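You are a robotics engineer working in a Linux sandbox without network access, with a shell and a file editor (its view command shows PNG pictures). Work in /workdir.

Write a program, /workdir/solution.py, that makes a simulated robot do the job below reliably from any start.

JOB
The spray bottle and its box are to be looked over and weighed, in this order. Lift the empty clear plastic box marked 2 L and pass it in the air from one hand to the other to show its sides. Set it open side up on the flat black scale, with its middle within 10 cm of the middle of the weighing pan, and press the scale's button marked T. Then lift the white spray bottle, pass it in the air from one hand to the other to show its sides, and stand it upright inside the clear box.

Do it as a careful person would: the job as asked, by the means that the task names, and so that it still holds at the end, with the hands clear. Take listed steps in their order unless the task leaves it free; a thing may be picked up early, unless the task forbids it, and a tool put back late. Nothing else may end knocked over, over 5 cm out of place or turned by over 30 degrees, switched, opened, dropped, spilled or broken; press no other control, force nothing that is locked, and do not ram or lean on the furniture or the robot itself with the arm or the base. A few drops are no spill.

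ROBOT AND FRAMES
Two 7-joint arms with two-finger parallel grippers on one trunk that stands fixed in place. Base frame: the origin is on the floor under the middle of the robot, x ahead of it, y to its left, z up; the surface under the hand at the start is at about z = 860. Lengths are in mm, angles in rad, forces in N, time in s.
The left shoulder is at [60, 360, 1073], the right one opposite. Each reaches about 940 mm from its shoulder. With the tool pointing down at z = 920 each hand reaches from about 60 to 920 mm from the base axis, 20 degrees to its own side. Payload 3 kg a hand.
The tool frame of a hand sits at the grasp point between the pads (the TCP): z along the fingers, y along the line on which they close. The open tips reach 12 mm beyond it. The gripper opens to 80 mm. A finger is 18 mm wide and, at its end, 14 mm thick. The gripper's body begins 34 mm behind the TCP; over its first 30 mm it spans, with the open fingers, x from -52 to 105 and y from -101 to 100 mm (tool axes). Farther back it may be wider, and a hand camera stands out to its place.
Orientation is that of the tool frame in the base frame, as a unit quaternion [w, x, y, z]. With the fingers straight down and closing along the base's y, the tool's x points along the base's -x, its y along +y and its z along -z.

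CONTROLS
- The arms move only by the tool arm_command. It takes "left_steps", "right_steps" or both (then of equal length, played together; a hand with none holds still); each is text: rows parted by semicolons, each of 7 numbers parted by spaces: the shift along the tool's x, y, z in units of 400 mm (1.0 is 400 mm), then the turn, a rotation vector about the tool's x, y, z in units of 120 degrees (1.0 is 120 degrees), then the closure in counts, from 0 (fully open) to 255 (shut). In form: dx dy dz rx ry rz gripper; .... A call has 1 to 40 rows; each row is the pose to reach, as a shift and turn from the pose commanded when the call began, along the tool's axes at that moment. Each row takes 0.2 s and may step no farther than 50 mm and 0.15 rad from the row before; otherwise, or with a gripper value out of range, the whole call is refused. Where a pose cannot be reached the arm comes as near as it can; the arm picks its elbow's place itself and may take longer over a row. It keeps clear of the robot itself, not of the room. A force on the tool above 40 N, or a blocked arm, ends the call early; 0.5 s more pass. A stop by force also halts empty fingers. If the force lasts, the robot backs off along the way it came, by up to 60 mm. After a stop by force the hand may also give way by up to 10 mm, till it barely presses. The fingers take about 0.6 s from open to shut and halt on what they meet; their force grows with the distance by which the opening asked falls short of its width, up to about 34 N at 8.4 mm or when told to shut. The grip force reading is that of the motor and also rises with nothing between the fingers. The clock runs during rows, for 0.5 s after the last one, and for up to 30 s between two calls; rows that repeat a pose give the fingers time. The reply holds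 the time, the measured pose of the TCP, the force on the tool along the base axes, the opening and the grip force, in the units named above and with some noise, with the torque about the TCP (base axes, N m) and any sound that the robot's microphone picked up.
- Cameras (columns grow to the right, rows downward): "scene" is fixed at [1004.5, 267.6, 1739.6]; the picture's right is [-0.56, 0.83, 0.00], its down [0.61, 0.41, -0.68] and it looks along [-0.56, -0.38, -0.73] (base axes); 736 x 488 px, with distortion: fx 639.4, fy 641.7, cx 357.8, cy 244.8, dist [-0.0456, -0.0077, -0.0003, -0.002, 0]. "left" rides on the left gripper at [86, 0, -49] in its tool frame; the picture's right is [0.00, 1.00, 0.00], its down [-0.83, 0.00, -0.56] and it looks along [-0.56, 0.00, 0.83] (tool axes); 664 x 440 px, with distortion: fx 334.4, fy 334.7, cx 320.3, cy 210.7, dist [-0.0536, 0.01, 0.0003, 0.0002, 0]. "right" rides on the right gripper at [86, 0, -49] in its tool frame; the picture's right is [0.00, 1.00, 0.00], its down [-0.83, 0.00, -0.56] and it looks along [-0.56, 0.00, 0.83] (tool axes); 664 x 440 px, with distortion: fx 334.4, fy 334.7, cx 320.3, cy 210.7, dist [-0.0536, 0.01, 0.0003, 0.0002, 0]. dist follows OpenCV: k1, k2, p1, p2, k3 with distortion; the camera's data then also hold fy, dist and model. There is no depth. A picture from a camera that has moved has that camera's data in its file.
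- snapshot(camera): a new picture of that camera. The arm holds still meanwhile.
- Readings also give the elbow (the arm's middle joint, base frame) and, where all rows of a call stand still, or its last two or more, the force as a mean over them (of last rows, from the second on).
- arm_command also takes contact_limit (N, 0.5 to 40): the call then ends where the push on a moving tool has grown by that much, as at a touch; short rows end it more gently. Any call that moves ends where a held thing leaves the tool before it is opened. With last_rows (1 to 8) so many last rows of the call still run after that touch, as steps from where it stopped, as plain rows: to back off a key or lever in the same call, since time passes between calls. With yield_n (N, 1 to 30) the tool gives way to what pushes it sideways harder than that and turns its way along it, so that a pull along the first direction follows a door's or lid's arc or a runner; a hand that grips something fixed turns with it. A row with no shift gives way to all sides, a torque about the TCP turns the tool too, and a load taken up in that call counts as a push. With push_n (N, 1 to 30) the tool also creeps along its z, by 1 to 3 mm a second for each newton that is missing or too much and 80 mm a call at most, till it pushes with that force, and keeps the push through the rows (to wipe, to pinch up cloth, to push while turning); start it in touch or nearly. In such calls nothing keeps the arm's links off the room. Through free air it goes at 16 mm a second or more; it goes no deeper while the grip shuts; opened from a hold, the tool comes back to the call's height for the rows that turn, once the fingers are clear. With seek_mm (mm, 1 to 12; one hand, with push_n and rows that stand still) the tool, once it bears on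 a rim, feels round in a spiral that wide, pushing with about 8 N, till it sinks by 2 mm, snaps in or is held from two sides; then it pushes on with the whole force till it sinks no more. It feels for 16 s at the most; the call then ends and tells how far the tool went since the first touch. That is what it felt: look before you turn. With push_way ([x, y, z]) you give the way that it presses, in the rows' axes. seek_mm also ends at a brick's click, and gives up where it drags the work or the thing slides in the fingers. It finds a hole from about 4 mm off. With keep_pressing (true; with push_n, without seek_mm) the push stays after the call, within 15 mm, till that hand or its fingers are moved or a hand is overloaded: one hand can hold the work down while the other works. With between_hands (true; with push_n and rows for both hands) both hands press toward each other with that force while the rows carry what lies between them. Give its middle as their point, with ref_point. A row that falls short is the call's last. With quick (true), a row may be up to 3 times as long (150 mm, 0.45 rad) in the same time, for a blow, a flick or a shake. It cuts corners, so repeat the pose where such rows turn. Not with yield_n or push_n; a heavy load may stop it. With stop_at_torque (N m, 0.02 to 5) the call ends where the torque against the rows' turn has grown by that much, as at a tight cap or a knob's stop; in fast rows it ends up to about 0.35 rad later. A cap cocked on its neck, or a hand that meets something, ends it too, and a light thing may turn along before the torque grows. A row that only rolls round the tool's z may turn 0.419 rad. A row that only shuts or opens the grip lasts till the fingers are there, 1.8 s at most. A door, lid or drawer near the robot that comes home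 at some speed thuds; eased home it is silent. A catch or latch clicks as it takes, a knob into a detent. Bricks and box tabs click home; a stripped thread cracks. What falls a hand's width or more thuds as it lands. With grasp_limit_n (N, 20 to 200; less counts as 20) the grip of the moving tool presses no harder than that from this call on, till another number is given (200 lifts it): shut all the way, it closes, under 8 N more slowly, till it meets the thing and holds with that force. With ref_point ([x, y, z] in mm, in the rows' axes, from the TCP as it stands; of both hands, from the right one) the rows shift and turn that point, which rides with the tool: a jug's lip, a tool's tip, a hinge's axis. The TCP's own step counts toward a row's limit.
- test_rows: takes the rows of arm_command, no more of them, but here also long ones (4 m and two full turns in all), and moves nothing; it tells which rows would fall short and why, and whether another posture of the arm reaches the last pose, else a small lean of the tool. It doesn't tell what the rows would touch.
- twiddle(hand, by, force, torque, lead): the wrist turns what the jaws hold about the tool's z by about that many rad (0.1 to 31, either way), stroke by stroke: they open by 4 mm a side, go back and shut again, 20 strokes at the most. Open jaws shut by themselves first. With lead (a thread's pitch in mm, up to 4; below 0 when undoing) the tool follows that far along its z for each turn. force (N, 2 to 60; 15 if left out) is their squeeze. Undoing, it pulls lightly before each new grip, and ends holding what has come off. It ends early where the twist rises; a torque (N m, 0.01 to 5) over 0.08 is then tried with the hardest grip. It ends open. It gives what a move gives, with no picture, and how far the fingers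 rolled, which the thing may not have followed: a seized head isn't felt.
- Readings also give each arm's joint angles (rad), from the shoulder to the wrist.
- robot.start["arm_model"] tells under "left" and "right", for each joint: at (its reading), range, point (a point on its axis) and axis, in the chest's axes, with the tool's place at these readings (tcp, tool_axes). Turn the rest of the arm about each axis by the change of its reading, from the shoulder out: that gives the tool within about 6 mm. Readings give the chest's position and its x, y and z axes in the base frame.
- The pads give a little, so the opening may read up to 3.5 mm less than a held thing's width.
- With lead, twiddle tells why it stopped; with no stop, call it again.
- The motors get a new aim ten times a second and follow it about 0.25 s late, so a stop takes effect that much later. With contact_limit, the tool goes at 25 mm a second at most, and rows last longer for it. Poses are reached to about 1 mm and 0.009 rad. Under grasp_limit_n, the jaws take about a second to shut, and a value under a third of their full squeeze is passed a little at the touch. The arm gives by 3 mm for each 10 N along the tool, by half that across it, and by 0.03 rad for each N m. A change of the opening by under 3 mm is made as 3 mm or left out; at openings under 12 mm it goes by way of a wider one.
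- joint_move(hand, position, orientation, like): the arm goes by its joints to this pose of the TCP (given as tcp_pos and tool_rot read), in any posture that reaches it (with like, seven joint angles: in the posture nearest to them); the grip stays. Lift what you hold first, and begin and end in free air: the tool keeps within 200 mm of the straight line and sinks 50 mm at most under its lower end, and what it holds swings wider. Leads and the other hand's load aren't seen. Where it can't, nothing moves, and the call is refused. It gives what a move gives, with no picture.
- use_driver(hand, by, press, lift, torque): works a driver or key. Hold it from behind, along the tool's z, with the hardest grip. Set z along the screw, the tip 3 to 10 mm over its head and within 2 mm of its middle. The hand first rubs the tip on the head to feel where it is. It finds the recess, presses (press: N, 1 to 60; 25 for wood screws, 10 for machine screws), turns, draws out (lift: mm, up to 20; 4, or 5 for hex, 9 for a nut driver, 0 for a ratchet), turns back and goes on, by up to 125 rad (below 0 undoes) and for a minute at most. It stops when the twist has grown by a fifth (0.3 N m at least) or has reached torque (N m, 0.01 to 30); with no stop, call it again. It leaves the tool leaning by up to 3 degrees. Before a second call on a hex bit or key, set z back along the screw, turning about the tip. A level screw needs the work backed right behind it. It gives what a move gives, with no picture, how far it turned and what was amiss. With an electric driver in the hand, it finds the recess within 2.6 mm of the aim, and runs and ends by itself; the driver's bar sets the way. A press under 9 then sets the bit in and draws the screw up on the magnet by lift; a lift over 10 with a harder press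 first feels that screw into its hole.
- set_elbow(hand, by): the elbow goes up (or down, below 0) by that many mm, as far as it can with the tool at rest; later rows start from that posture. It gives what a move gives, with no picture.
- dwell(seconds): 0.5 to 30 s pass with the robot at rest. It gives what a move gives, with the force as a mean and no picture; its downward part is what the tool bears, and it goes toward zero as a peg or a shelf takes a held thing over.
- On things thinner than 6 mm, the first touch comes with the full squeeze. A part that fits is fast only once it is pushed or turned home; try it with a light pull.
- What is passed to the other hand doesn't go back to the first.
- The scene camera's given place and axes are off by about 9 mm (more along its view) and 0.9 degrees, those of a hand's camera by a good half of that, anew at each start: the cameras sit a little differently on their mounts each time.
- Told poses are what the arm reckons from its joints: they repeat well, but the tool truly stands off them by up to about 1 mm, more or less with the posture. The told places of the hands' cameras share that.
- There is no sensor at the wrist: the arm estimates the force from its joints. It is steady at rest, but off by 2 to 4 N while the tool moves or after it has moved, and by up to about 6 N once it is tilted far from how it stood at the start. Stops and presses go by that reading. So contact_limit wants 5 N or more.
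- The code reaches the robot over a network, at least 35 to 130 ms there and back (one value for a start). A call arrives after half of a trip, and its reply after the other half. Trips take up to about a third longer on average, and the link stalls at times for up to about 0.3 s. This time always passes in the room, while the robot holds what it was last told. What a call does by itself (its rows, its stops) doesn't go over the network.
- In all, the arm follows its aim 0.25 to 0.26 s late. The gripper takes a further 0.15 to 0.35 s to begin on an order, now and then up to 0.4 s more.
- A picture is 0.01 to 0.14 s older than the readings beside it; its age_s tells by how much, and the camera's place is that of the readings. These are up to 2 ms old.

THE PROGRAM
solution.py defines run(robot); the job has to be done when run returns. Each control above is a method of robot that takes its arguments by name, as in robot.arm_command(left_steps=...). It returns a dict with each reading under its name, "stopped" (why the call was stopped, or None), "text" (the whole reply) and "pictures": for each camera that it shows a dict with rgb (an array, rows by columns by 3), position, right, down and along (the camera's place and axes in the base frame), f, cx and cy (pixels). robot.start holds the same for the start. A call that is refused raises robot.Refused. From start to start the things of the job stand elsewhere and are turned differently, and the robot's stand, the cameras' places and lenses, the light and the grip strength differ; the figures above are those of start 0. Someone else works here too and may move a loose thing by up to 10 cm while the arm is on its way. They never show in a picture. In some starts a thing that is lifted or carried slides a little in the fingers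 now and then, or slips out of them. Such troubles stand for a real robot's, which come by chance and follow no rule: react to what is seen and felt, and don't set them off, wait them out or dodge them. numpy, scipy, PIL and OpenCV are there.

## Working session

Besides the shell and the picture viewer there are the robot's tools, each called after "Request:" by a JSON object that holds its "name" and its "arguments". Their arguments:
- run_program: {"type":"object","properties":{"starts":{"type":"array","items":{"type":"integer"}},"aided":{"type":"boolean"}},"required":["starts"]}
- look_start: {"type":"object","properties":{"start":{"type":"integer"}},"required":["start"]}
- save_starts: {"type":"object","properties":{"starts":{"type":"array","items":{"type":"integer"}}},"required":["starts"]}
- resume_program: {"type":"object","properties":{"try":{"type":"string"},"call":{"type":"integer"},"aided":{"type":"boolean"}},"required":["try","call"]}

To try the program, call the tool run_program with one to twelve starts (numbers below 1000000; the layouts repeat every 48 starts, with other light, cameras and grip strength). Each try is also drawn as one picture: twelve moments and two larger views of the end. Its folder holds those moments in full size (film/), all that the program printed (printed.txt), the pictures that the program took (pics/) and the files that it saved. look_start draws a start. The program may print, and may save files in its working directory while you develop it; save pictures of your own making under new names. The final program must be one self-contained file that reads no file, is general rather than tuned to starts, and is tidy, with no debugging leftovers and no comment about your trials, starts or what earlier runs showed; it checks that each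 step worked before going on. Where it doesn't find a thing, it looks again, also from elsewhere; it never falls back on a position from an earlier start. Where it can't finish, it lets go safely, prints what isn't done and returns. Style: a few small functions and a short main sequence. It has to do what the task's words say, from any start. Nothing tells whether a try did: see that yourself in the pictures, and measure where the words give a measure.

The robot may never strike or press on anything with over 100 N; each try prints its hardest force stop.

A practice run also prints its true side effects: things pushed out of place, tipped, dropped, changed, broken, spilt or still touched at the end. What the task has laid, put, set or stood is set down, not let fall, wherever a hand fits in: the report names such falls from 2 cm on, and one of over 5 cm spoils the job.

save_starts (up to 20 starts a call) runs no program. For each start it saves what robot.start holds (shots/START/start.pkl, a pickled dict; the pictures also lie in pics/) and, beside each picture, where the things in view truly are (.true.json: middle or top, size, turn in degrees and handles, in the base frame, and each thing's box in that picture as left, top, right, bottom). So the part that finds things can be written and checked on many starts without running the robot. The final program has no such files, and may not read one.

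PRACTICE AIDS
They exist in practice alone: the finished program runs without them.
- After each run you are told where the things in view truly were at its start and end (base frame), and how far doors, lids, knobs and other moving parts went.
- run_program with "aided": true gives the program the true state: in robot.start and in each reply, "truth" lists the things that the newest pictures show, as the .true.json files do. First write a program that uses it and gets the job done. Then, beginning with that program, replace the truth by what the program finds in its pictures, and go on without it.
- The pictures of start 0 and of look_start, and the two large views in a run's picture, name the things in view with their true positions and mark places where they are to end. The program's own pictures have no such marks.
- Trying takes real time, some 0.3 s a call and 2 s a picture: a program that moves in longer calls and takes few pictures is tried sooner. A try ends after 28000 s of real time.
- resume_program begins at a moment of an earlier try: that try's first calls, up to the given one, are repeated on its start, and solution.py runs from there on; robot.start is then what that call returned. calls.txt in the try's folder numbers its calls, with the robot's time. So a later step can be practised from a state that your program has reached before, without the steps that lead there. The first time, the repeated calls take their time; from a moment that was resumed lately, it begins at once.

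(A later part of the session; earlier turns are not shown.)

```bash
cd /workdir && wc -l dev/main.py && sed -n 1,420p dev/main.py
```

```text
802 dev/main.py
"""Pass the clear box from hand to hand, tare it on the scale, then pass the spray bottle and stand it in the box.

Poses are 4x4 matrices in the base frame, lengths are in mm and headings in degrees.
"""
from collections import namedtuple
from itertools import combinations

import cv2
import numpy as np
from numpy.linalg import inv, norm
from scipy.ndimage import gaussian_filter1d
from scipy.optimize import least_squares
from scipy.spatial.transform import Rotation

HANDS = ("left", "right")
OTHER = {"left": "right", "right": "left"}
SIDE = {"left": 1, "right": -1}
TABLE = 860.0
TRAVEL = 1270.0         # height at which a hand clears everything on the table
PAN, BOX_FLOOR = 18, 4  # heights over the foot of the scale and of the box
REACH = 60              # pixels searched on either side of an expected edge
SEEN = 0.33             # edge support from which an outline counts as found


class Trouble(Exception):
    """A step did not work out and has to be tried again."""


# ---------------------------------------------------------------- geometry

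def frame(point=(0, 0, 0), turn=(0, 0, 0)):
    """Pose from a point and a rotation vector."""
    pose = np.eye(4)
    pose[:3, :3], pose[:3, 3] = Rotation.from_rotvec(np.radians(turn)).as_matrix(), point
    return pose


def level(point, yaw=0):
    return frame(point, (0, 0, yaw))


def tool(point, yaw=0, lean=0, roll=0):
    """Hand pose with the fingers down, then leaning toward the heading yaw and rolled sideways."""
    return level(point, yaw) @ frame(turn=(0, -lean, 0)) @ frame(turn=(roll, 0, 0)) @ frame(turn=(0, 180, 0))


def place(pose, points):
    return np.asarray(points, float) @ pose[:3, :3].T + pose[:3, 3]


def raised(pose, by):
    return frame((0, 0, by)) @ pose


def backed(pose, by):
    return pose @ frame((0, 0, -by))


def turn_of(pose):
    return np.degrees(Rotation.from_matrix(pose[:3, :3]).as_rotvec())


def heading(vector):
    return np.degrees(np.arctan2(vector[1], vector[0]))


def wrap(angle):
    return (angle + 180) % 360 - 180


def near(a, b, mm, degrees):
    return norm(a[:3, 3] - b[:3, 3]) < mm and norm(turn_of(inv(a) @ b)) < degrees


def facing(box, yaw):
    """Of the two equal poses of the box, the one whose long axis points nearer to yaw."""
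    return box if abs(wrap(heading(box[:, 0]) - yaw)) <= 90 else box @ level((0, 0, 0), 180)


def viewpoint(point, yaw, pitch, distance):
    """Hand pose whose camera looks at a point along the heading yaw, pitched down."""
    return tool(point, yaw, 56 - pitch) @ frame((0.56 * distance - 86, 0, 49 - 0.83 * distance))


def wrist(hand, pose):
    """Heading of a hand pose, unwrapped about the middle of the wrist's range, and its offset from that middle."""
    middle = heading(pose[:2, 3] - (60, 360 * SIDE[hand])) - 45 * SIDE[hand]
    offset = wrap(heading(pose[:, 1]) - 90 - middle)
    return middle + offset, offset


def between(hand, a, b, share):
    """Pose on the way from a to b, turning the way round that the wrist allows."""
    u, v = wrist(hand, a)[0], wrist(hand, b)[0]
    lean_a, lean_b = inv(level(a[:3, 3], u)) @ a, inv(level(b[:3, 3], v)) @ b
    point = a[:3, 3] + (b[:3, 3] - a[:3, 3]) * share
    return level(point, u + (v - u) * share) @ lean_a @ frame(turn=turn_of(inv(lean_a) @ lean_b) * share)


# ---------------------------------------------------------------- the things

def slab(half_x, half_y, radius, heights, x=0, y=0):
    """Corners of a rounded rectangle at each of the heights."""
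    arc = np.radians(np.concatenate([np.linspace(a, a + 90, 5) for a in (0, 90, 180, 270)]))
    signs = np.repeat([(1, 1), (-1, 1), (-1, -1), (1, -1)], 5, axis=0)
    outline = signs * (half_x - radius, half_y - radius) + radius * np.c_[np.cos(arc), np.sin(arc)] + (x, y)
    return np.vstack([np.c_[outline, np.full(20, z)] for z in heights])


def prism(profile, half_y):
    return np.array([(x, y, z) for x, z in profile for y in (-half_y, half_y)], float)


def ring(half_x, half_y, radius, height, x=0):
    """Evenly spaced points round a rounded rectangle."""
    corners = slab(half_x, half_y, radius, [height, height], x)[:21]
    along = np.r_[0, np.cumsum(norm(np.diff(corners, axis=0), axis=1))]
    return np.column_stack([np.interp(np.arange(0, along[-1], 14), along, c) for c in corners.T])


# Weights on the logarithms of red, green and blue by which a part stands out from what is round it.
PALE, TEAL, DARK, LIGHT = (-0.5, 0, 1.5), (-1, 0.5, 0.5), (-1, 0, 0), (0, 1, 0)

# parts: convex pieces with their colours. probes: (cue, points at one height, weight) for the coarse search,
# which tries the yaws. floors: the heights at which it can come to stand.
Thing = namedtuple("Thing", "name parts probes yaws floors")
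BOX = Thing("box",
            [(slab(126, 85, 48, [74, 82]), PALE), (np.vstack([slab(99, 61, 30, [1]), slab(114, 74, 36, [74])]), PALE),
             (slab(116, 46, 7, [27, 74]), PALE)],
            [("pale", ring(121, 81, 42, 82), 1), ("pale", ring(128, 88, 48, 82), -1)],
            range(0, 180, 4), (TABLE, TABLE + PAN))
SCALE = Thing("scale",  # the origin lies under the middle of the pan
              [(slab(109.5, 83.5, 20, [7, PAN], -19.5), DARK), (slab(12.5, 30.3, 1, [PAN], -103.5), LIGHT)],
              [("dark", ring(105.5, 79.5, 16, PAN, -19.5), 1), ("dark", ring(113.5, 87.5, 24, PAN, -19.5), -1),
               ("dark", ring(9, 27, 2, PAN, -103.5), -0.5)],
              range(0, 360, 4), (TABLE,))
BOTTLE = Thing("bottle",  # x points along the nozzle
               [(np.vstack([slab(52, 29, 28, [3, 95]), slab(46, 26, 25, [118]), slab(18, 16, 16, [170])]), PALE),
                (slab(14, 14, 14, [170, 207]), PALE), (slab(16, 16, 16, [207, 226]), TEAL),
                (prism([(-35, 238), (-30, 257), (-22, 265), (45, 269), (47, 249), (15, 238), (-15, 236)], 11), PALE),
                (prism([(-35, 238), (-37, 228), (-33, 225), (-15, 236)], 11), PALE),
                (slab(6, 7.5, 2, [252, 267], 53), TEAL)],
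               [("teal", [(0, 0, 216)], 0.6), ("teal", [(53, 0, 260)], 0.6), ("teal", [(41, 0, 225)], 0.2),
                ("white", [(x, 0, 258) for x in (-20, 0, 20, 38)], 0.4), ("white", [(0, 0, 185)], 0.1),
                ("white", [(-20, 0, 135), (20, 0, 135)], 0.2)],
               range(0, 360, 8), (TABLE, TABLE + PAN + BOX_FLOOR))
BUTTON = (-104, -55, 21)

# pose: the hand in the thing's frame. widths: the openings that a good hold gives.
# play: how far the thing may shift along and turn about the hand's axes while it is held.
Grasp = namedtuple("Grasp", "name thing pose widths play")
WALL, HEAD = ((1.2, 24), (5, 2, 5, 2, 3, 2)), ((19, 29), (4, 0.7, 4, 0.3, 3, 0.3))
BOX_END = Grasp("end", BOX, tool((117, 0, 60), -90, 0, -12), *WALL)
BOX_SIDE = Grasp("side", BOX, tool((-35, 70, 58), 0, 0, -12), *WALL)
# The bottle hangs steadily only from its head, so both hands share that when it is passed.
HEAD_TOP = [Grasp("top", BOTTLE, tool((0, 0, 254), yaw), *HEAD) for yaw in (0, 180)]
HEAD_FRONT = Grasp("front", BOTTLE, tool((20, 0, 254), 180, 25), *HEAD)
HEAD_BACK = Grasp("back", BOTTLE, tool((-17, 0, 252), 0, 70), *HEAD)


# ---------------------------------------------------------------- seeing

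def sample(image, pixels, mode=cv2.INTER_LINEAR):
    return cv2.remap(image, np.float32(pixels), None, mode)


def table_grid(cell, height=TABLE):
    return np.stack(np.meshgrid(np.arange(250, 1020, cell), np.arange(-820, 700, cell), [height], indexing="ij"), -1)[:, :, 0]


class View:
    """A picture of a hand camera, with the hand's own fingers masked out."""

    def __init__(self, hand, picture, tcp, opening, mount):
        self.hand, self.tcp, self.opening, self.told = hand, tcp, opening, np.eye(4)
        self.told[:3] = np.column_stack([picture[key] for key in ("right", "down", "along", "position")])
        self.lens = (picture["f"], picture["fy"]), (picture["cx"], picture["cy"]), picture["dist"]
        self.log = cv2.GaussianBlur(np.log(np.float32(picture["rgb"]) + 20), (0, 0), 0.8)
        self.seat(mount)

    def seat(self, mount):
        """Apply the correction for how the camera sits on its mount."""
        self.pose, self.clear = self.told @ mount, np.ones(self.log.shape[:2], np.float32)
        finger = np.vstack([slab(11, 10, 1, [14], y=self.opening / 2 + 8), slab(13, 24, 1, [-34], y=self.opening / 2 + 22)])
        for side in (1, -1):
            cv2.fillConvexPoly(self.clear, cv2.convexHull(np.int32(self.project(place(self.tcp, finger * (1, side, 1))))), 0)

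    def project(self, points):
        focal, centre, dist = self.lens
        local = place(inv(self.pose), points)
        flat = np.clip(local[..., :2] / np.maximum(local[..., 2:], 1e-3), -1.6, 1.6)
        r2 = (flat ** 2).sum(-1, keepdims=True)
        return np.float32(flat * (1 + dist[0] * r2 + dist[1] * r2 ** 2) * focal + centre)

    def cue(self, name):
        """Map of a colour, or of the inner (+) and outer (-) sides of pale or dark edges."""
        red, green, blue = self.log.transpose(2, 0, 1)
        if name == "teal":
            found = np.clip(np.minimum(green - red, blue - red + 0.1) * 5 - 0.75, 0, 1) * (abs(blue - green) < 0.35)
        elif name == "white":
            found = np.clip((blue - red + 0.35) * 6, 0, 1) * np.clip((red - 4.3) * 3, 0, 1) - 0.3
        else:
            shade = self.log @ np.float32(PALE if name == "pale" else DARK)
            found = np.tanh((shade - cv2.GaussianBlur(shade, (0, 0), 5)) * 12)
        return np.float32(found * self.clear)


def table_texture(view, grid):
    """The table top as if seen from straight above, and where the view covers it."""
    pixels = view.project(grid)
    grey = sample(view.log.mean(2), pixels)
    covered = cv2.erode(np.uint8(sample(view.clear, pixels) > 0.99), np.ones((41, 41), np.uint8))
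    return cv2.GaussianBlur(grey, (0, 0), 0.7) - cv2.GaussianBlur(grey, (0, 0), 6), covered


def matches(first, second):
    """Pairs of cells at which two table textures show the same mark."""
    shared = np.pad((first[1] & second[1])[45:-45, 45:-45], 45)
    corners = cv2.goodFeaturesToTrack(np.clip(first[0], -0.1, 0.1), 250, 0.002, 14, mask=shared, blockSize=9)
    pairs = []
    for col, row in [] if corners is None else np.int32(corners[:, 0]):
        patch, area = first[0][row - 14:row + 15, col - 14:col + 15], second[0][row - 44:row + 45, col - 44:col + 45]
        score = cv2.matchTemplate(area, patch, cv2.TM_CCOEFF_NORMED)
        i, j = np.unravel_index(score.argmax(), score.shape)
        if score[i, j] > 0.7 and 0 < i < 60 and 0 < j < 60:
            fine = [(c - a) / (4 * b - 2 * a - 2 * c + 1e-9) for a, b, c in (score[i - 1:i + 2, j], score[i, j - 1:j + 2])]
            pairs.append([(row, col, 0), (row + i - 30 + fine[0], col + j - 30 + fine[1], 0)])
    return np.reshape(pairs, (-1, 2, 3))


def calibrate(views):
    """Mount corrections of both cameras that make all views agree about the marks on the table."""
    grid = table_grid(1)
    textures = {view: table_texture(view, grid) for view in views}
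    pairs = []
    for both in combinations(views, 2):
        marks = matches(*map(textures.get, both)) + grid[0, 0]
        pairs.append([(view, place(inv(view.pose), marks[:, k])) for k, view in enumerate(both)])

    def mounts(x):
        return {hand: frame(part[:3], part[3:]) for hand, part in zip(HANDS, x.reshape(2, 6))}

    def misses(x):
        out, mount = [x / np.tile([12, 12, 12, 1, 1, 1], 2)], mounts(x)
        for pair in pairs:
            spots, slopes = [], []
            for view, rays in pair:
                camera = view.told @ mount[view.hand]
                rays = rays @ camera[:3, :3].T
                slopes.append((rays[:, 0] + 1j * rays[:, 1]) / rays[:, 2])
                spots.append(complex(*camera[:2, 3]) + slopes[-1] * (TABLE - camera[2, 3]))
            # A mark above the table misses only along the parallax, so its miss across it still counts.
            miss = (spots[0] - spots[1]) * np.exp(-1j * np.angle(slopes[0] - slopes[1]))
            out += [miss.real, miss.imag]
        return np.concatenate(out)

    x = np.zeros(12)
    for scale, loss in ((6, "cauchy"), (3, "cauchy"), (1.5, "cauchy"), (0.7, "arctan")):
        x = least_squares(misses, x, loss=loss, f_scale=scale).x
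    if np.mean(abs(misses(x)) < 0.5) < 0.2:
        raise Trouble("the cameras disagree about the table")
    return mounts(x)


def candidates(views, thing, height, cell=3):
    """The likeliest poses of a thing that stands at the given height."""
    cues = {name: [view.cue(name) for view in views] for name in {probe[0] for probe in thing.probes}}
    layers = []
    for name, points, weight in thing.probes:
        grid = table_grid(cell, height + points[0][2])
        layer = sum(sample(cue, view.project(grid)) for view, cue in zip(views, cues[name]))
        layers += [(layer * weight / len(points), point) for point in points]
    peaks = []
    for yaw in thing.yaws:
        turn = level((0, 0, 0), yaw)
        score = sum(np.roll(layer, -np.int32(np.round(place(turn, point)[:2] / cell)), (0, 1)) for layer, point in layers)
        peaks.append((score.max(), level((*grid.reshape(-1, 3)[score.argmax(), :2], height), yaw)))
    poses = []
    for _, pose in sorted(peaks, key=lambda peak: -peak[0]):
        if not any(near(pose, other, 20, 14) for other in poses):
            poses.append(pose)
    return poses[:4]


def edges(view, parts, pose):
    """For points on the outline: how they shift with the pose, the edge strength along their normals, and the share in view."""
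    labels, rows = np.zeros_like(view.clear), []
    far_first = sorted(parts, key=lambda p: (p[1] != DARK, -norm(place(pose, p[0].mean(0)) - view.pose[:3, 3])))
    for label, (corners, colour) in enumerate(far_first, 1):
        pixels = view.project(place(pose, corners))
        hull = cv2.convexHull(pixels, returnPoints=False)[:, 0]
        cv2.fillConvexPoly(labels, np.int32(np.round(pixels[hull])), label)
        for a, b in zip(hull, np.roll(hull, -1)):
            du, dv = pixels[b] - pixels[a]
            length = np.hypot(du, dv)
            count = int(length / (3 if colour == TEAL else 6) + 0.6)
            rows += [(*corners[a] + (corners[b] - corners[a]) * (i + 0.5) / count, dv / length, -du / length, label, *colour)
                     for i in range(count)]
    if not rows:
        return np.zeros((0, 6)), np.zeros((0, 2 * REACH + 1)), 0
    points, normals, label, colour = np.split(np.array(rows), [3, 5, 6], axis=1)
    pixels = view.project(place(pose, points))
    lines = pixels[:, None] + normals[:, None] * np.arange(-REACH - 1, REACH + 2)[:, None]
    inner, outer = sample(labels, lines[:, [REACH - 1, REACH + 3]], cv2.INTER_NEAREST).T
    clear = sample(view.clear, lines) > 0.99
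    visible = (inner == label[:, 0]) & ((outer == 0) | (colour != PALE).any(1)) & clear[:, REACH + 1]
    shade = (sample(view.log, lines) * colour[:, None]).sum(2)
    strength = np.tanh(8 * np.maximum(shade[:, :-2] - shade[:, 2:], 0)) * clear[:, :-2] * clear[:, 2:]
    shifts = [((view.project(place(pose @ frame(d[:3], d[3:]), points)) - pixels) * normals).sum(1) for d in np.eye(6)]
    return np.column_stack(shifts)[visible], strength[visible], clear[:, REACH + 1].mean()


def support(strength):
    """How much stronger the edges are on an outline than beside it."""
    on, *beside = (strength[:, REACH + k - 2:REACH + k + 3].max(1).mean() for k in (0, -24, -16, -9, 9, 16, 24))
    return on - np.mean(beside)


def fit(views, thing, pose, spread=(9, 9, 0, 0, 0, 8), about=None):
    """Lay a thing's outline on the edges in the views; gives its pose, its support, and that in the fullest view.

    spread is how far it may have shifted along and turned about the axes of the frame about.
    """
    about = pose if about is None else about
    own = inv(about) @ pose
    parts = [(place(own, corners), colour) for corners, colour in thing.parts]
    random, spread = np.random.default_rng(0), np.add(spread, 1e-4)
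    scatter, moved = np.diag(spread ** 2), np.zeros(6)
    for blur in (7, 6, 5, 4, 3, 2.5, 2, 1.5, 1, 1, 1):
        found = [edges(view, parts, about) for view in views]
        shifts, strength = (np.vstack([each[k] for each in found]) for k in (0, 1))
        if len(shifts) < 45:
            return pose, 0, 0
        soft = gaussian_filter1d(strength, blur) * max(1, blur / 1.5)
        tries = random.multivariate_normal(np.zeros(6), scatter, 1500)
        columns = np.clip(np.int32(np.round(tries @ shifts.T)) + REACH, 0, 2 * REACH)
        score = soft[np.arange(len(soft)), columns].mean(1) - 0.003 * (((moved + tries) / spread) ** 2).sum(1)
        best = tries[np.argsort(-score)[:50]]
        step = best.mean(0)
        scatter, moved = 1.8 * np.cov(best.T) + np.outer(step, step) / 2, moved + step
        about = about @ frame(step[:3], step[3:])
    return about @ own, support(strength), max(support(rows) * share ** 2 for _, rows, share in found if len(rows))


def lies_at(views, thing, known):
    """The refined pose of a thing if the views show it about where it was known, else None."""
    pose, backing, _ = fit(views, thing, known)
    return pose if backing > SEEN and near(pose, known, 14, 10) else None


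def detect(views, thing, heights):
    """The pose of a standing thing anywhere in the views, or None."""
    fits = [fit(views, thing, pose) for height in heights if views for pose in candidates(views, thing, height)]
    pose, overall, fullest = max(fits, key=lambda f: f[1] + f[2], default=(None, 0, 0))
    return pose if overall > SEEN + 0.05 and fullest > SEEN + 0.12 else None


def bare_spot(views, wish):
    """The place near the wished one where the table is most evenly coloured."""
    disc = np.vstack([ring(r, r, r, 0) for r in range(10, 100, 15)])

    def clutter(spot):
        seen = [(view, view.project(spot + disc[None])) for view in views]
        spreads = [np.std(sample(view.log, pixels) @ PALE) for view, pixels in seen if sample(view.clear, pixels).all()]
        return min(spreads, default=0.3) + norm(spot - wish) / 500

    return min((wish + (x, y, 0) for x in (-40, 0, 40) for y in (-80, -40, 0, 40, 80)), key=clutter)


def shows_weight(view, scale):
    """Whether the display has a figure in its first place, which is blank at zero."""
    face = np.array([[(x, y, PAN) for y in range(-25, 26)] for x in range(-112, -94)])
    shade = sample(view.log, view.project(place(scale, face)))[..., 1]
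    return np.percentile(shade, 80) - np.percentile(shade[:, -7:], 15) > 0.15


# ---------------------------------------------------------------- moving

class Rig:
    """The robot, with what is known about the things and the job."""

    def __init__(self, robot):
        self.robot, self.state = robot, dict(robot.start)
        self.aim = {hand: self.tcp(hand) for hand in HANDS}
        self.closure = dict.fromkeys(HANDS, 0)
        self.mount = dict.fromkeys(HANDS, np.eye(4))
        self.held = {}  # hand -> Grasp
        self.at = {}    # name -> pose, for the things and for the bottle's waiting place
        self.lost = []  # things that slipped out and have to be looked for
        self.done = set()

    def tcp(self, hand):
        pose = frame(self.state[hand + "_tcp_pos"])
        pose[:3, :3] = Rotation.from_quat(np.roll(self.state[hand + "_tool_rot"], -1)).as_matrix()
        return pose

    def carried(self, hand):
        return self.tcp(hand) @ inv(self.held[hand].pose)

    def holds(self, hand, grasp):
        return hand in self.held and self.held[hand].name == grasp.name

    def view(self, hand):
        picture = self.robot.snapshot(camera=hand)["pictures"][hand]
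        return View(hand, picture, self.tcp(hand), self.state[hand + "_opening"], self.mount[hand])

    def send(self, paths, **options):
        """Play hand poses as rows; tells whether they ran to their end."""
        for hand, path in paths.items():
            steps = [inv(self.aim[hand]) @ pose for pose in path]
            rows = [np.r_[step[:3, 3] / 400, turn_of(step) / 120] for step in steps]
            options[hand + "_steps"] = ";".join(" ".join(f"{v:.5f}" for v in row) + f" {self.closure[hand]}" for row in rows)
        self.state.update(self.robot.arm_command(**options))
        for hand, path in paths.items():
            arrived = not self.state["stopped"] and near(self.tcp(hand), path[-1], 8, 3.5)
            self.aim[hand] = path[-1] if arrived else self.tcp(hand)
        for hand, grasp in list(self.held.items()):
            if self.state[hand + "_opening"] < grasp.widths[0] * 0.7:
                self.at[grasp.thing.name] = self.carried(hand)
                self.lost.append(self.held.pop(hand).thing)
```

```bash
cd /workdir && sed -n 420,1000p dev/main.py
```

```text
                self.lost.append(self.held.pop(hand).thing)
                raise Trouble(f"the {grasp.thing.name} slipped out of the {hand} hand")
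        return not self.state["stopped"]

    def move(self, goals, step=40, exact=(), **options):
        """Take hands to poses in eased rows. The exact hands have to arrive; only a contact limit may stop the move."""
        if all(near(self.aim[hand], goal, 1, 0.3) for hand, goal in goals.items()):
            return
        size = 0
        for hand, goal in goals.items():
            way = [between(hand, self.aim[hand], goal, share) for share in np.linspace(0, 1, 9)]
            for part in (inv(a) @ b for a, b in zip(way, way[1:])):
                size = max(size, 8 * norm(part[:3, 3]) / step, 8 * norm(turn_of(part)) / 7.3)
        count = int(np.ceil(size)) + 4
        pace = np.minimum(np.minimum(np.arange(1, count + 1), np.arange(count, 0, -1)), 3)
        shares = np.cumsum(pace) / pace.sum()
        paths = {hand: [between(hand, self.aim[hand], goal, share) for share in shares] for hand, goal in goals.items()}
        free = all(self.send({hand: path[k:k + 22] for hand, path in paths.items()}, **options) for k in range(0, count, 22))
        if not free and "contact_limit" not in options:
            raise Trouble(self.state["stopped"])
        for hand in exact:
            if not near(self.tcp(hand), goals[hand], 9, 4):
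                raise Trouble(f"the {hand} hand did not get to its place")

    def jaws(self, hand, opening):
        if opening:
            self.held.pop(hand, None)
        self.closure[hand] = round(255 * (1 - opening / 80))
        self.send({hand: [self.aim[hand]] * 4})

    def close_on(self, hand, grasp, pose):
        """Go gently from just behind a grasp onto the thing at this pose and take hold of it."""
        self.move({hand: pose @ grasp.pose}, 15, [hand], contact_limit=14)
        self.jaws(hand, 0)
        if not grasp.widths[0] < self.state[hand + "_opening"] < grasp.widths[1]:
            raise Trouble(f"the {hand} hand missed the {grasp.thing.name}")
        self.held[hand] = grasp

    def carry(self, hand, pose, step=28, **options):
        """Take what the hand holds to a pose."""
        self.move({hand: pose @ self.held[hand].pose}, step, [] if options else [hand], **options)

    def lift(self, hand, height):
        """Raise what the hand holds to at least this height over the table."""
        self.carry(hand, raised(self.carried(hand), max(0, TABLE + height - self.carried(hand)[2, 3])), 20)

    def let_go(self, hand, opening=80):
        self.jaws(hand, opening)
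        self.move({hand: raised(backed(self.aim[hand], 110), 10)}, 25)

    def rise(self, hand):
        if self.aim[hand][2, 3] < TRAVEL - 60:
            self.move({hand: raised(self.aim[hand], TRAVEL - self.aim[hand][2, 3])})

    def rest(self, hand):
        self.rise(hand)
        self.closure[hand] = 0
        self.move({hand: tool((440, 370 * SIDE[hand], TRAVEL + 30))})

    def withdraw(self):
        """Bring the empty hands away from whatever they are at."""
        hands = [hand for hand in HANDS if hand not in self.held]
        for hand in hands:
            if self.aim[hand][2, 3] < TRAVEL - 5:
                self.let_go(hand)
        for hand in hands:
            self.rest(hand)


# ---------------------------------------------------------------- skills

STATIONS = [((480, 330, 1260), -50, -12), ((470, 230, 1310), 0, -18), ((520, 210, 1230), 45, -12),
            ((560, 480, 1330), -20, -15), ((600, 180, 1340), -30, -5), ((400, 260, 1360), 15, -25)]


def look_round(rig, stations):
    """Views of the empty hands from stations over the table, mirrored for the right hand."""
    hands, views = [hand for hand in HANDS if hand not in rig.held], []
    for hand in hands:
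        rig.rise(hand)
    for (x, y, z), yaw, lean in stations:
        rig.move({hand: tool((x, y * SIDE[hand], z), yaw * SIDE[hand], lean) for hand in hands})
        views += [rig.view(hand) for hand in hands]
    return views


def look_over(rig, pose):
    """A view onto the surroundings of a pose, by the nearest empty hand."""
    rig.withdraw()
    hand = max(set(HANDS) - set(rig.held), key=lambda hand: SIDE[hand] * pose[1, 3])
    way = pose[:2, 3] - (60, 300 * SIDE[hand])
    lean = heading((420, norm(way) - 350)) - 34
    rig.move({hand: level((60, 300 * SIDE[hand], 0), heading(way)) @ tool((430, 0, 1320), 0, lean)})
    return [rig.view(hand)]


def find(rig, thing, views=()):
    """Find a standing thing: in the given views, from above its last place, or by looking round."""
    last = rig.at.get(thing.name)
    for look in (lambda: views, lambda: [] if last is None else look_over(rig, last),
                 lambda: look_round(rig, STATIONS[:3]), lambda: look_round(rig, STATIONS[3:])):
        pose = detect(look(), thing, (TABLE,) if last is None else thing.floors)
        if pose is not None:
            rig.at[thing.name] = pose
            return
    raise Trouble(f"the {thing.name} is not to be seen standing anywhere")


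def still_there(rig, thing, views):
    """Whether the views show a thing where it was last known. Either way its pose is brought up to date."""
    pose = lies_at(views, thing, rig.at[thing.name])
    if pose is None:
        find(rig, thing, views)
        return False
    rig.at[thing.name] = pose
    return True


def check_hold(rig, hand):
    """Measure with the other hand's camera how the thing sits in the fingers now."""
    grasp, views = rig.held[hand], [rig.view(OTHER[hand])]
    for slack in (1, (3, 1, 3, 1, 4, 1)):
        pose, backing, _ = fit(views, grasp.thing, rig.carried(hand), np.multiply(grasp.play, slack), rig.tcp(hand))
        if backing > SEEN + 0.1:
            break
    if backing < SEEN:
        raise Trouble(f"the {grasp.thing.name} is not to be seen in the {hand} hand")
    rig.held[hand] = grasp._replace(pose=inv(pose) @ rig.tcp(hand))
    return views


def hold_at(rig, hand, pose, watch):
    """Hold the thing at a pose, as seen by the other hand from the viewpoint watch, however it has slid."""
    for _ in range(3):
        rig.carry(hand, pose)
        rig.move({OTHER[hand]: watch})
        views = check_hold(rig, hand)
        if near(rig.carried(hand), pose, 10, 3.5):
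            break
    return views


def pick(rig, hand, choose, watch=None):
    """Lift a thing by the grasp that choose gives for its place, looking again on the way in case it is moved."""
    for _ in range(4):
        grasp, pose = choose()
        name, watcher = grasp.thing.name, OTHER[hand] if watch else hand
        rig.at[name], close_by = pose, backed(pose @ grasp.pose, 120)
        rig.rise(hand)
        for stage in (raised(close_by, TRAVEL - close_by[2, 3]), close_by, backed(close_by, -65)):
            rig.move({hand: stage})
            if watch:
                rig.move({watcher: watch(pose)})
            if not still_there(rig, grasp.thing, [rig.view(watcher)]):
                break
        else:
            rig.close_on(hand, grasp, rig.at[name])
            rig.carry(hand, raised(rig.at[name], 40), 12)
            return
    raise Trouble(f"the {name} keeps being elsewhere than it was seen")


def hand_over(rig, giver, grasp, pose, watch):
    """Pass the thing in the air; the taker has it once the giver's fingers are open."""
    taker = OTHER[giver]
    rig.lift(giver, pose[2, 3] - TABLE)
    hold_at(rig, giver, pose, watch)
    rig.move({taker: backed(rig.carried(giver) @ grasp.pose, 90)}, exact=[taker])
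    rig.close_on(taker, grasp, rig.carried(giver))
    rig.let_go(giver)


def set_down(rig, hand, pose, opening=80):
    """Lower the thing until it bears on what is under it, and let go."""
    name = rig.held[hand].thing.name
    for limit in (6, 9):
        rig.carry(hand, raised(pose, -12), 6, contact_limit=limit)
        if rig.carried(hand)[2, 3] < pose[2, 3] + 6:
            rig.at[name] = pose
            return rig.let_go(hand, opening)
    rig.carry(hand, raised(pose, 50), 15)
    raise Trouble(f"something is in the way under the {name}")


def shift_bottle(rig, hand, goal):
    """Unless it stands about there, move the bottle by its head to the goal on the table."""
    def choose():
        def cost(grasp):
            (start, off_start), (end, off_end) = (wrist(hand, p @ grasp.pose) for p in (rig.at["bottle"], goal))
            return abs(end - start) + 1000 * (max(abs(off_start), abs(off_end)) > 150)
        return min(HEAD_TOP, key=cost), rig.at["bottle"]

    if hand not in rig.held:
        if near(rig.at["bottle"], goal, 110, 25):
            return
        pick(rig, hand, choose)
    gaps = norm(np.linspace(rig.carried(hand)[:2, 3], goal[:2, 3]) - rig.at["box"][:2, 3], axis=1)
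    height = 110 if gaps.min() < min(200, gaps[0] - 5) else 40
    rig.lift(hand, height)
    rig.carry(hand, raised(goal, height))
    rig.carry(hand, raised(goal, 25), 20)
    set_down(rig, hand, goal)
    still_there(rig, BOTTLE, [rig.view(hand)])


# ---------------------------------------------------------------- the job

def meeting(rig, y, yaw, height=100):
    """A pose over the bare strip of table in front of the scale, where the hands meet."""
    return level((rig.at["scale"][0, 3] - 290, y, TABLE + height), yaw)


def box_place(rig):
    """The box's pose on the pan: aslant, so that the button stays free and the left hand reaches in lengthwise."""
    return rig.at["scale"] @ level((5, 28, PAN), 125)


def bottle_in_box(rig):
    return norm((rig.at["bottle"] - rig.at["box"])[:2, 3]) < 80


def survey(rig):
    """find the scale, the box and the bottle"""
    rig.mount = dict.fromkeys(HANDS, np.eye(4))
    views = look_round(rig, STATIONS[:4])
    rig.mount = calibrate(views)
    for view in views:
        view.seat(rig.mount[view.hand])
    for thing in (SCALE, BOX, BOTTLE):
        find(rig, thing, views)
    rig.at["wait"] = level(bare_spot(views, rig.at["scale"][:3, 3] - (260, 400, 0)), 250)


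def clear_way(rig):
    """stand the bottle out of the way to the scale"""
    shift_bottle(rig, "right", rig.at["wait"])
    rig.rest("right")


def pass_box(rig):
    """pass the box from the left hand to the right"""
    if "right" in rig.held:
        return
    if "left" not in rig.held:
        pick(rig, "left", lambda: (BOX_END, facing(rig.at["box"], 70)))
    pose = meeting(rig, 30, 90)
    hand_over(rig, "left", BOX_SIDE, pose, viewpoint(place(pose, (-10, 0, 82)), 90, 62, 270))


def set_box(rig):
    """set the box on the scale"""
    if "right" not in rig.held:
        pick(rig, "right", lambda: (BOX_SIDE, facing(rig.at["box"], 100)))
    rig.rise("left")
    watch = viewpoint(place(rig.at["scale"], (0, 10, 80)), -52, 42, 500)
    rig.move({"left": watch})
    if not still_there(rig, SCALE, [rig.view("left")]):
        raise Trouble("the scale was not where it had been")
    hold_at(rig, "right", raised(box_place(rig), 50), watch)
    set_down(rig, "right", box_place(rig), 60)
    rig.rise("right")
    check_box(rig, [rig.view("left")])
    rig.rest("left")


def check_box(rig, views):
    """The box has to be at its place on the pan, or it is set and tared anew."""
    still_there(rig, BOX, views)
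    rig.at["box"] = facing(rig.at["box"], heading(box_place(rig)[:, 0]))
    if not near(rig.at["box"], box_place(rig), 25, 12):
        rig.done -= {set_box, press_tare}
        raise Trouble("the box is not at its place on the scale")


def press_tare(rig):
    """press T"""
    def on_button(height):
        return rig.at["scale"] @ tool(np.add(BUTTON, (0, 0, height)), 35, 14) @ frame((-9, 0, -12))

    def display():
        rig.move({"right": backed(on_button(0), 115)})
        view = rig.view("right")
        if not still_there(rig, SCALE, [view]):
            check_box(rig, look_over(rig, rig.at["box"]))
            raise Trouble("the scale was not where it had been")
        return shows_weight(view, rig.at["scale"])

    rig.closure["right"] = 255
    weighed = display()
    for limit in (8, 14, 24):
        rig.move({"right": on_button(8)}, 25, ["right"], contact_limit=14)
        rig.move({"right": on_button(-3 - limit / 3)}, 2, contact_limit=limit)
        clicked = "click" in rig.state["text"]
        if not display() and (clicked or weighed):
            return rig.rest("right")
    raise Trouble("the scale did not go to zero")


def pass_bottle(rig):
    """pass the bottle from the right hand to the left"""
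    if "left" in rig.held:
        return
    if not rig.holds("right", HEAD_FRONT):
        shift_bottle(rig, "right", rig.at["wait"])
        pick(rig, "right", lambda: (HEAD_FRONT, rig.at["bottle"]))
    pose = meeting(rig, -80, 270)
    hand_over(rig, "right", HEAD_BACK, pose, viewpoint(place(pose, (0, 0, 160)), -45, 30, 370))
    rig.rest("right")


def stand_bottle(rig):
    """stand the bottle in the box"""
    if "left" not in rig.held and bottle_in_box(rig):
        return
    if not rig.holds("left", HEAD_BACK):
        shift_bottle(rig, "left", meeting(rig, -80, 270, 0))
        pick(rig, "left", lambda: (HEAD_BACK, rig.at["bottle"]), lambda pose: viewpoint(place(pose, (0, 0, 130)), 70, 45, 420))
    rig.lift("left", 140)
    rig.carry("left", meeting(rig, 20, 270, 140))
    watch = viewpoint(place(rig.at["scale"], (0, 30, 190)), 48, 42, 400)
    rig.move({"right": watch})
    check_box(rig, [rig.view("right")])
    rig.move({"right": watch})
    spot = rig.at["box"] @ level((20, 0, BOX_FLOOR), 188)
    views = hold_at(rig, "left", raised(spot, 115), watch)
    if lies_at(views, BOX, rig.at["box"]) is None:
        raise Trouble("the box was not where it had been")
    hold_at(rig, "left", raised(spot, 30), watch)
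    set_down(rig, "left", spot)


def check_end(rig):
    """see the bottle upright in the box, with the hands clear"""
    rig.rest("left")
    rig.move({"right": viewpoint(place(rig.at["scale"], (0, 30, 190)), 48, 42, 400)})
    still_there(rig, BOTTLE, [rig.view("right")])
    if not bottle_in_box(rig):
        rig.done.discard(stand_bottle)
        raise Trouble("the bottle stands outside the box")
    rig.withdraw()


JOB = (survey, clear_way, pass_box, set_box, press_tare, pass_bottle, stand_bottle, check_end)


def recover(rig):
    """Clear the empty hands and find again what has slipped out."""
    rig.withdraw()
    while rig.lost:
        find(rig, rig.lost[-1])
        rig.lost.pop()


def give_up(rig):
    """Set down what is held and say what is left undone."""
    try:
        for hand, grasp in list(rig.held.items()):
            spot = meeting(rig, 30, 90, 0) if grasp.thing is BOX else meeting(rig, -80, 270, 0)
            rig.carry(hand, raised(spot, max(40, rig.carried(hand)[2, 3] - TABLE)))
            rig.carry(hand, raised(spot, -12), 6, contact_limit=8)
            rig.let_go(hand)
        rig.withdraw()
    except (Trouble, rig.robot.Refused) as why:
        print("Could not clear the hands:", why)
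    print("Not done:", "; ".join(step.__doc__ for step in JOB if step not in rig.done))


def run(robot):
    rig, troubles, unsettled = Rig(robot), 0, False
    while len(rig.done) < len(JOB):
        step = next(step for step in JOB if step not in rig.done)
        try:
            if unsettled:
                recover(rig)
            step(rig)
            rig.done.add(step)
            unsettled = False
        except (Trouble, robot.Refused) as why:
            print(f"Trouble while trying to {step.__doc__}: {why}")
            troubles, unsettled = troubles + 1, True
            if troubles == 8:
                return give_up(rig)
    print("Done: the bottle stands in the tared box on the scale.")
```

```bash
cd /workdir && cat dev/wrap.py dev/lg.py dev/stat.py dev/build.py; ls; ls tries 2>/dev/null | tail -20
```

```text
# ======== dev wrapper (not part of the final program)
import pickle as _pk, time as _tm
_LOG=[]; _TR={}; _ST={'step':''}
_NAMES={'box':'finished parts box','bottle':'spray bottle','scale':'bench scale pan'}
def _f(T): return '(%.0f %.0f %.0f y%.0f t%.1f)'%(*T[:3,3],heading(T[:,0]),np.degrees(np.arccos(min(1,abs(T[2,2])))))
def _true(name):
    t=_TR.get(_NAMES[name])
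    if not t: return ''
    if name=='scale': return 'true %s'%t['top']
    return 'true %s y%s t%s'%(t['centre'],t['yaw'],t['tilt'])
def _centre(name,T): return place(T,{'box':(0,0,41),'bottle':(3.5,0,135),'scale':(0,0,18)}[name])
_send0,_fit0,_cal0,_run0,_det0=Rig.send,fit,calibrate,run,detect
def _send(s,paths,**o):
    try: return _send0(s,paths,**o)
    finally:
        st=s.state
        for h,p in paths.items():
            d=inv(p[-1])@s.tcp(h)
            print(' ',h[0],st['t'],np.round(st[h+'_tcp_pos']).astype(int),'e%.0f/%.1f'%(norm(d[:3,3]),norm(turn_of(d))),'Fz',st[h+'_contact_force'][2],'op',st[h+'_opening'],'q',' '.join('%.1f'%q for q in st[h+'_joint angles']),o.get('contact_limit',''),(st['stopped'] or '').replace('the force on the tool changed by as much as was asked','TOUCH').split('; the commanded')[0])
        if 'heard' in st['text']: print('  HEARD',st['text'].split('heard')[-1][:80])
Rig.send=_send
def _view(s,hand):
    r=s.robot.snapshot(camera=hand); pic=r['pictures'][hand]
    _TR.clear(); _TR.update({t['name']:t for t in r.get('truth',[])})
    v=View(hand,pic,s.tcp(hand),s.state[hand+'_opening'],s.mount[hand]); v.n=len(_LOG)
    _LOG.append(dict(hand=hand,pic=pic,tcp=s.tcp(hand),opening=s.state[hand+'_opening'],mount=s.mount[hand],truth=dict(_TR),step=_ST['step'],fits=[]))
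    return v
Rig.view=_view
def fit(views,thing,pose,*a,**k):
    T,q,n=_fit0(views,thing,pose,*a,**k)
    for v in views: _LOG[v.n]['fits'].append((thing.name,pose,T,q,n,a))
    if not _ST.get('quiet'):
        t=_TR.get(_NAMES[thing.name]); e=''
        if t: e='ERR %s'%np.round(_centre(thing.name,T)-t.get('centre',t.get('top')),1)
        print('FIT v%d'%views[-1].n,thing.name,_f(pose),'->',_f(T),'q%.2f/%.2f'%(q,n),_true(thing.name),e)
    return T,q,n
def detect(views,thing,heights):
    if not views: return None
    _ST['quiet']=1; T=_det0(views,thing,heights); _ST['quiet']=0
    print('DETECT v%d'%views[-1].n,thing.name,None if T is None else _f(T),['%.2f/%.2f'%f[3:5] for f in _LOG[views[-1].n]['fits'] if f[0]==thing.name],_true(thing.name))
    return T
def calibrate(views):
    m=_cal0(views); print('CAL',[np.round(np.r_[m[h][:3,3],turn_of(m[h])],1).tolist() for h in HANDS])
    for v in views: _LOG[v.n]['mount']=m[v.hand]
    return m
def _named(f):
    def g(rig): _ST['step']=f.__name__; print('STEP',f.__name__); return f(rig)
    g.__doc__=f.__doc__; return g
JOB=tuple(_named(f) for f in JOB); survey,clear_way,pass_box,set_box,press_tare,pass_bottle,stand_bottle,check_end=JOB
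def run(robot):
    try: _run0(robot)
    finally: _pk.dump(_LOG,open('log.pkl','wb')); print(' '*3000)
import sys; sys.path.insert(0,'/workdir/dev')
import pickle, numpy as np, cv2, main as m
from common import sheet, save
TH={'box':m.BOX,'bottle':m.BOTTLE,'scale':m.SCALE}
def read(run): return pickle.load(open(f'/workdir/runs/{run}/log.pkl','rb'))
def view(e): return m.View(e['hand'],e['pic'],e['tcp'],e['opening'],e['mount'])
def true(e,name):
    t=e['truth'].get({'box':'finished parts box','bottle':'spray bottle','scale':'bench scale pan'}[name])
    if not t: return None
    if name=='scale': return m.level(np.array(t['top'])-[0,0,18],t['yaw']+90)
    if name=='box': return m.level(t['centre'],t['yaw'])@m.frame((0,0,-41))
    return m.level(t['centre'],t['yaw']+180)@m.frame((-3.5,0,-135))
def outline(im,v,thing,T,col,k=1):
    for pts,c in thing.parts:
        uv=(v.project(m.place(T,pts))+.5)*k-.5
        cv2.polylines(im,[cv2.convexHull((uv*16).astype(np.int32))],True,col,1,cv2.LINE_AA,4)
def show(e,n,fits=True):
    v=view(e); im=e['pic']['rgb'].copy()
    if fits:
        for name in {f[0] for f in e['fits']}:
            f=max((f for f in e['fits'] if f[0]==name),key=lambda f:f[3]); outline(im,v,TH[name],f[2],(255,0,0))
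    cv2.putText(im,'v%s'%n,(5,28),0,.9,(255,0,255),2); return im
if __name__=='__main__':
    L=read(sys.argv[1]); ns=[int(a) for a in sys.argv[2:]]
    save('/workdir/out/a.png',sheet([show(L[n],n) for n in ns],min(3,len(ns)),.9 if len(ns)>2 else 1.2))
import sys,glob,re,collections,numpy as np
rows=collections.defaultdict(list)
for pre in sys.argv[1:]:
  for f in sorted(glob.glob(f'/workdir/runs/{pre}*/printed.txt')):
    step='';cnt=collections.Counter(); tag=f.split('/')[-2]; last=None
    for l in open(f):
        if l.startswith('STEP'): step=l.split()[1]; cnt.clear()
        elif l.startswith('FIT'):
            w=l.split(); key=(step,w[2])
            if (w[1],w[2])!=last: cnt[key]+=1
            last=(w[1],w[2])
            q=float(re.search(r' q(-?[\d.]+)/',l).group(1)); e=re.search(r'ERR \[(.*)\]',l)
            e=np.abs([float(x) for x in e.group(1).split()]).max() if e else 0
            rows[key+(cnt[key],)].append((q,e,tag))
        elif re.match('Trouble|Not done|Could|Traceback',l) or (l.startswith('DETECT') and step!='survey'): print(tag,step,l[:150].rstrip())
        elif l.startswith('  ') and re.search(r'stopped|short',l) and 'TOUCH' not in l and l[2] in 'lr': print(tag,step,l[:200].rstrip())
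for k,v in rows.items():
    lo=min(v); hi=max(v,key=lambda x:x[1])
    print('%-12s %-6s #%d n%2d qmed %.2f qmin %.2f(%s) emax %.1f(%s)'%(*k,len(v),np.median([x[0] for x in v]),lo[0],lo[2].split('start')[1],hi[1],hi[2].split('start')[1]))
import sys
s=open('/workdir/dev/main.py').read()
if len(sys.argv)>1: s+=open('/workdir/dev/wrap.py').read()
open('/workdir/solution.py','w').write(s)
__pycache__
dev
out
pics
runs
shots
solution.py
start0
```

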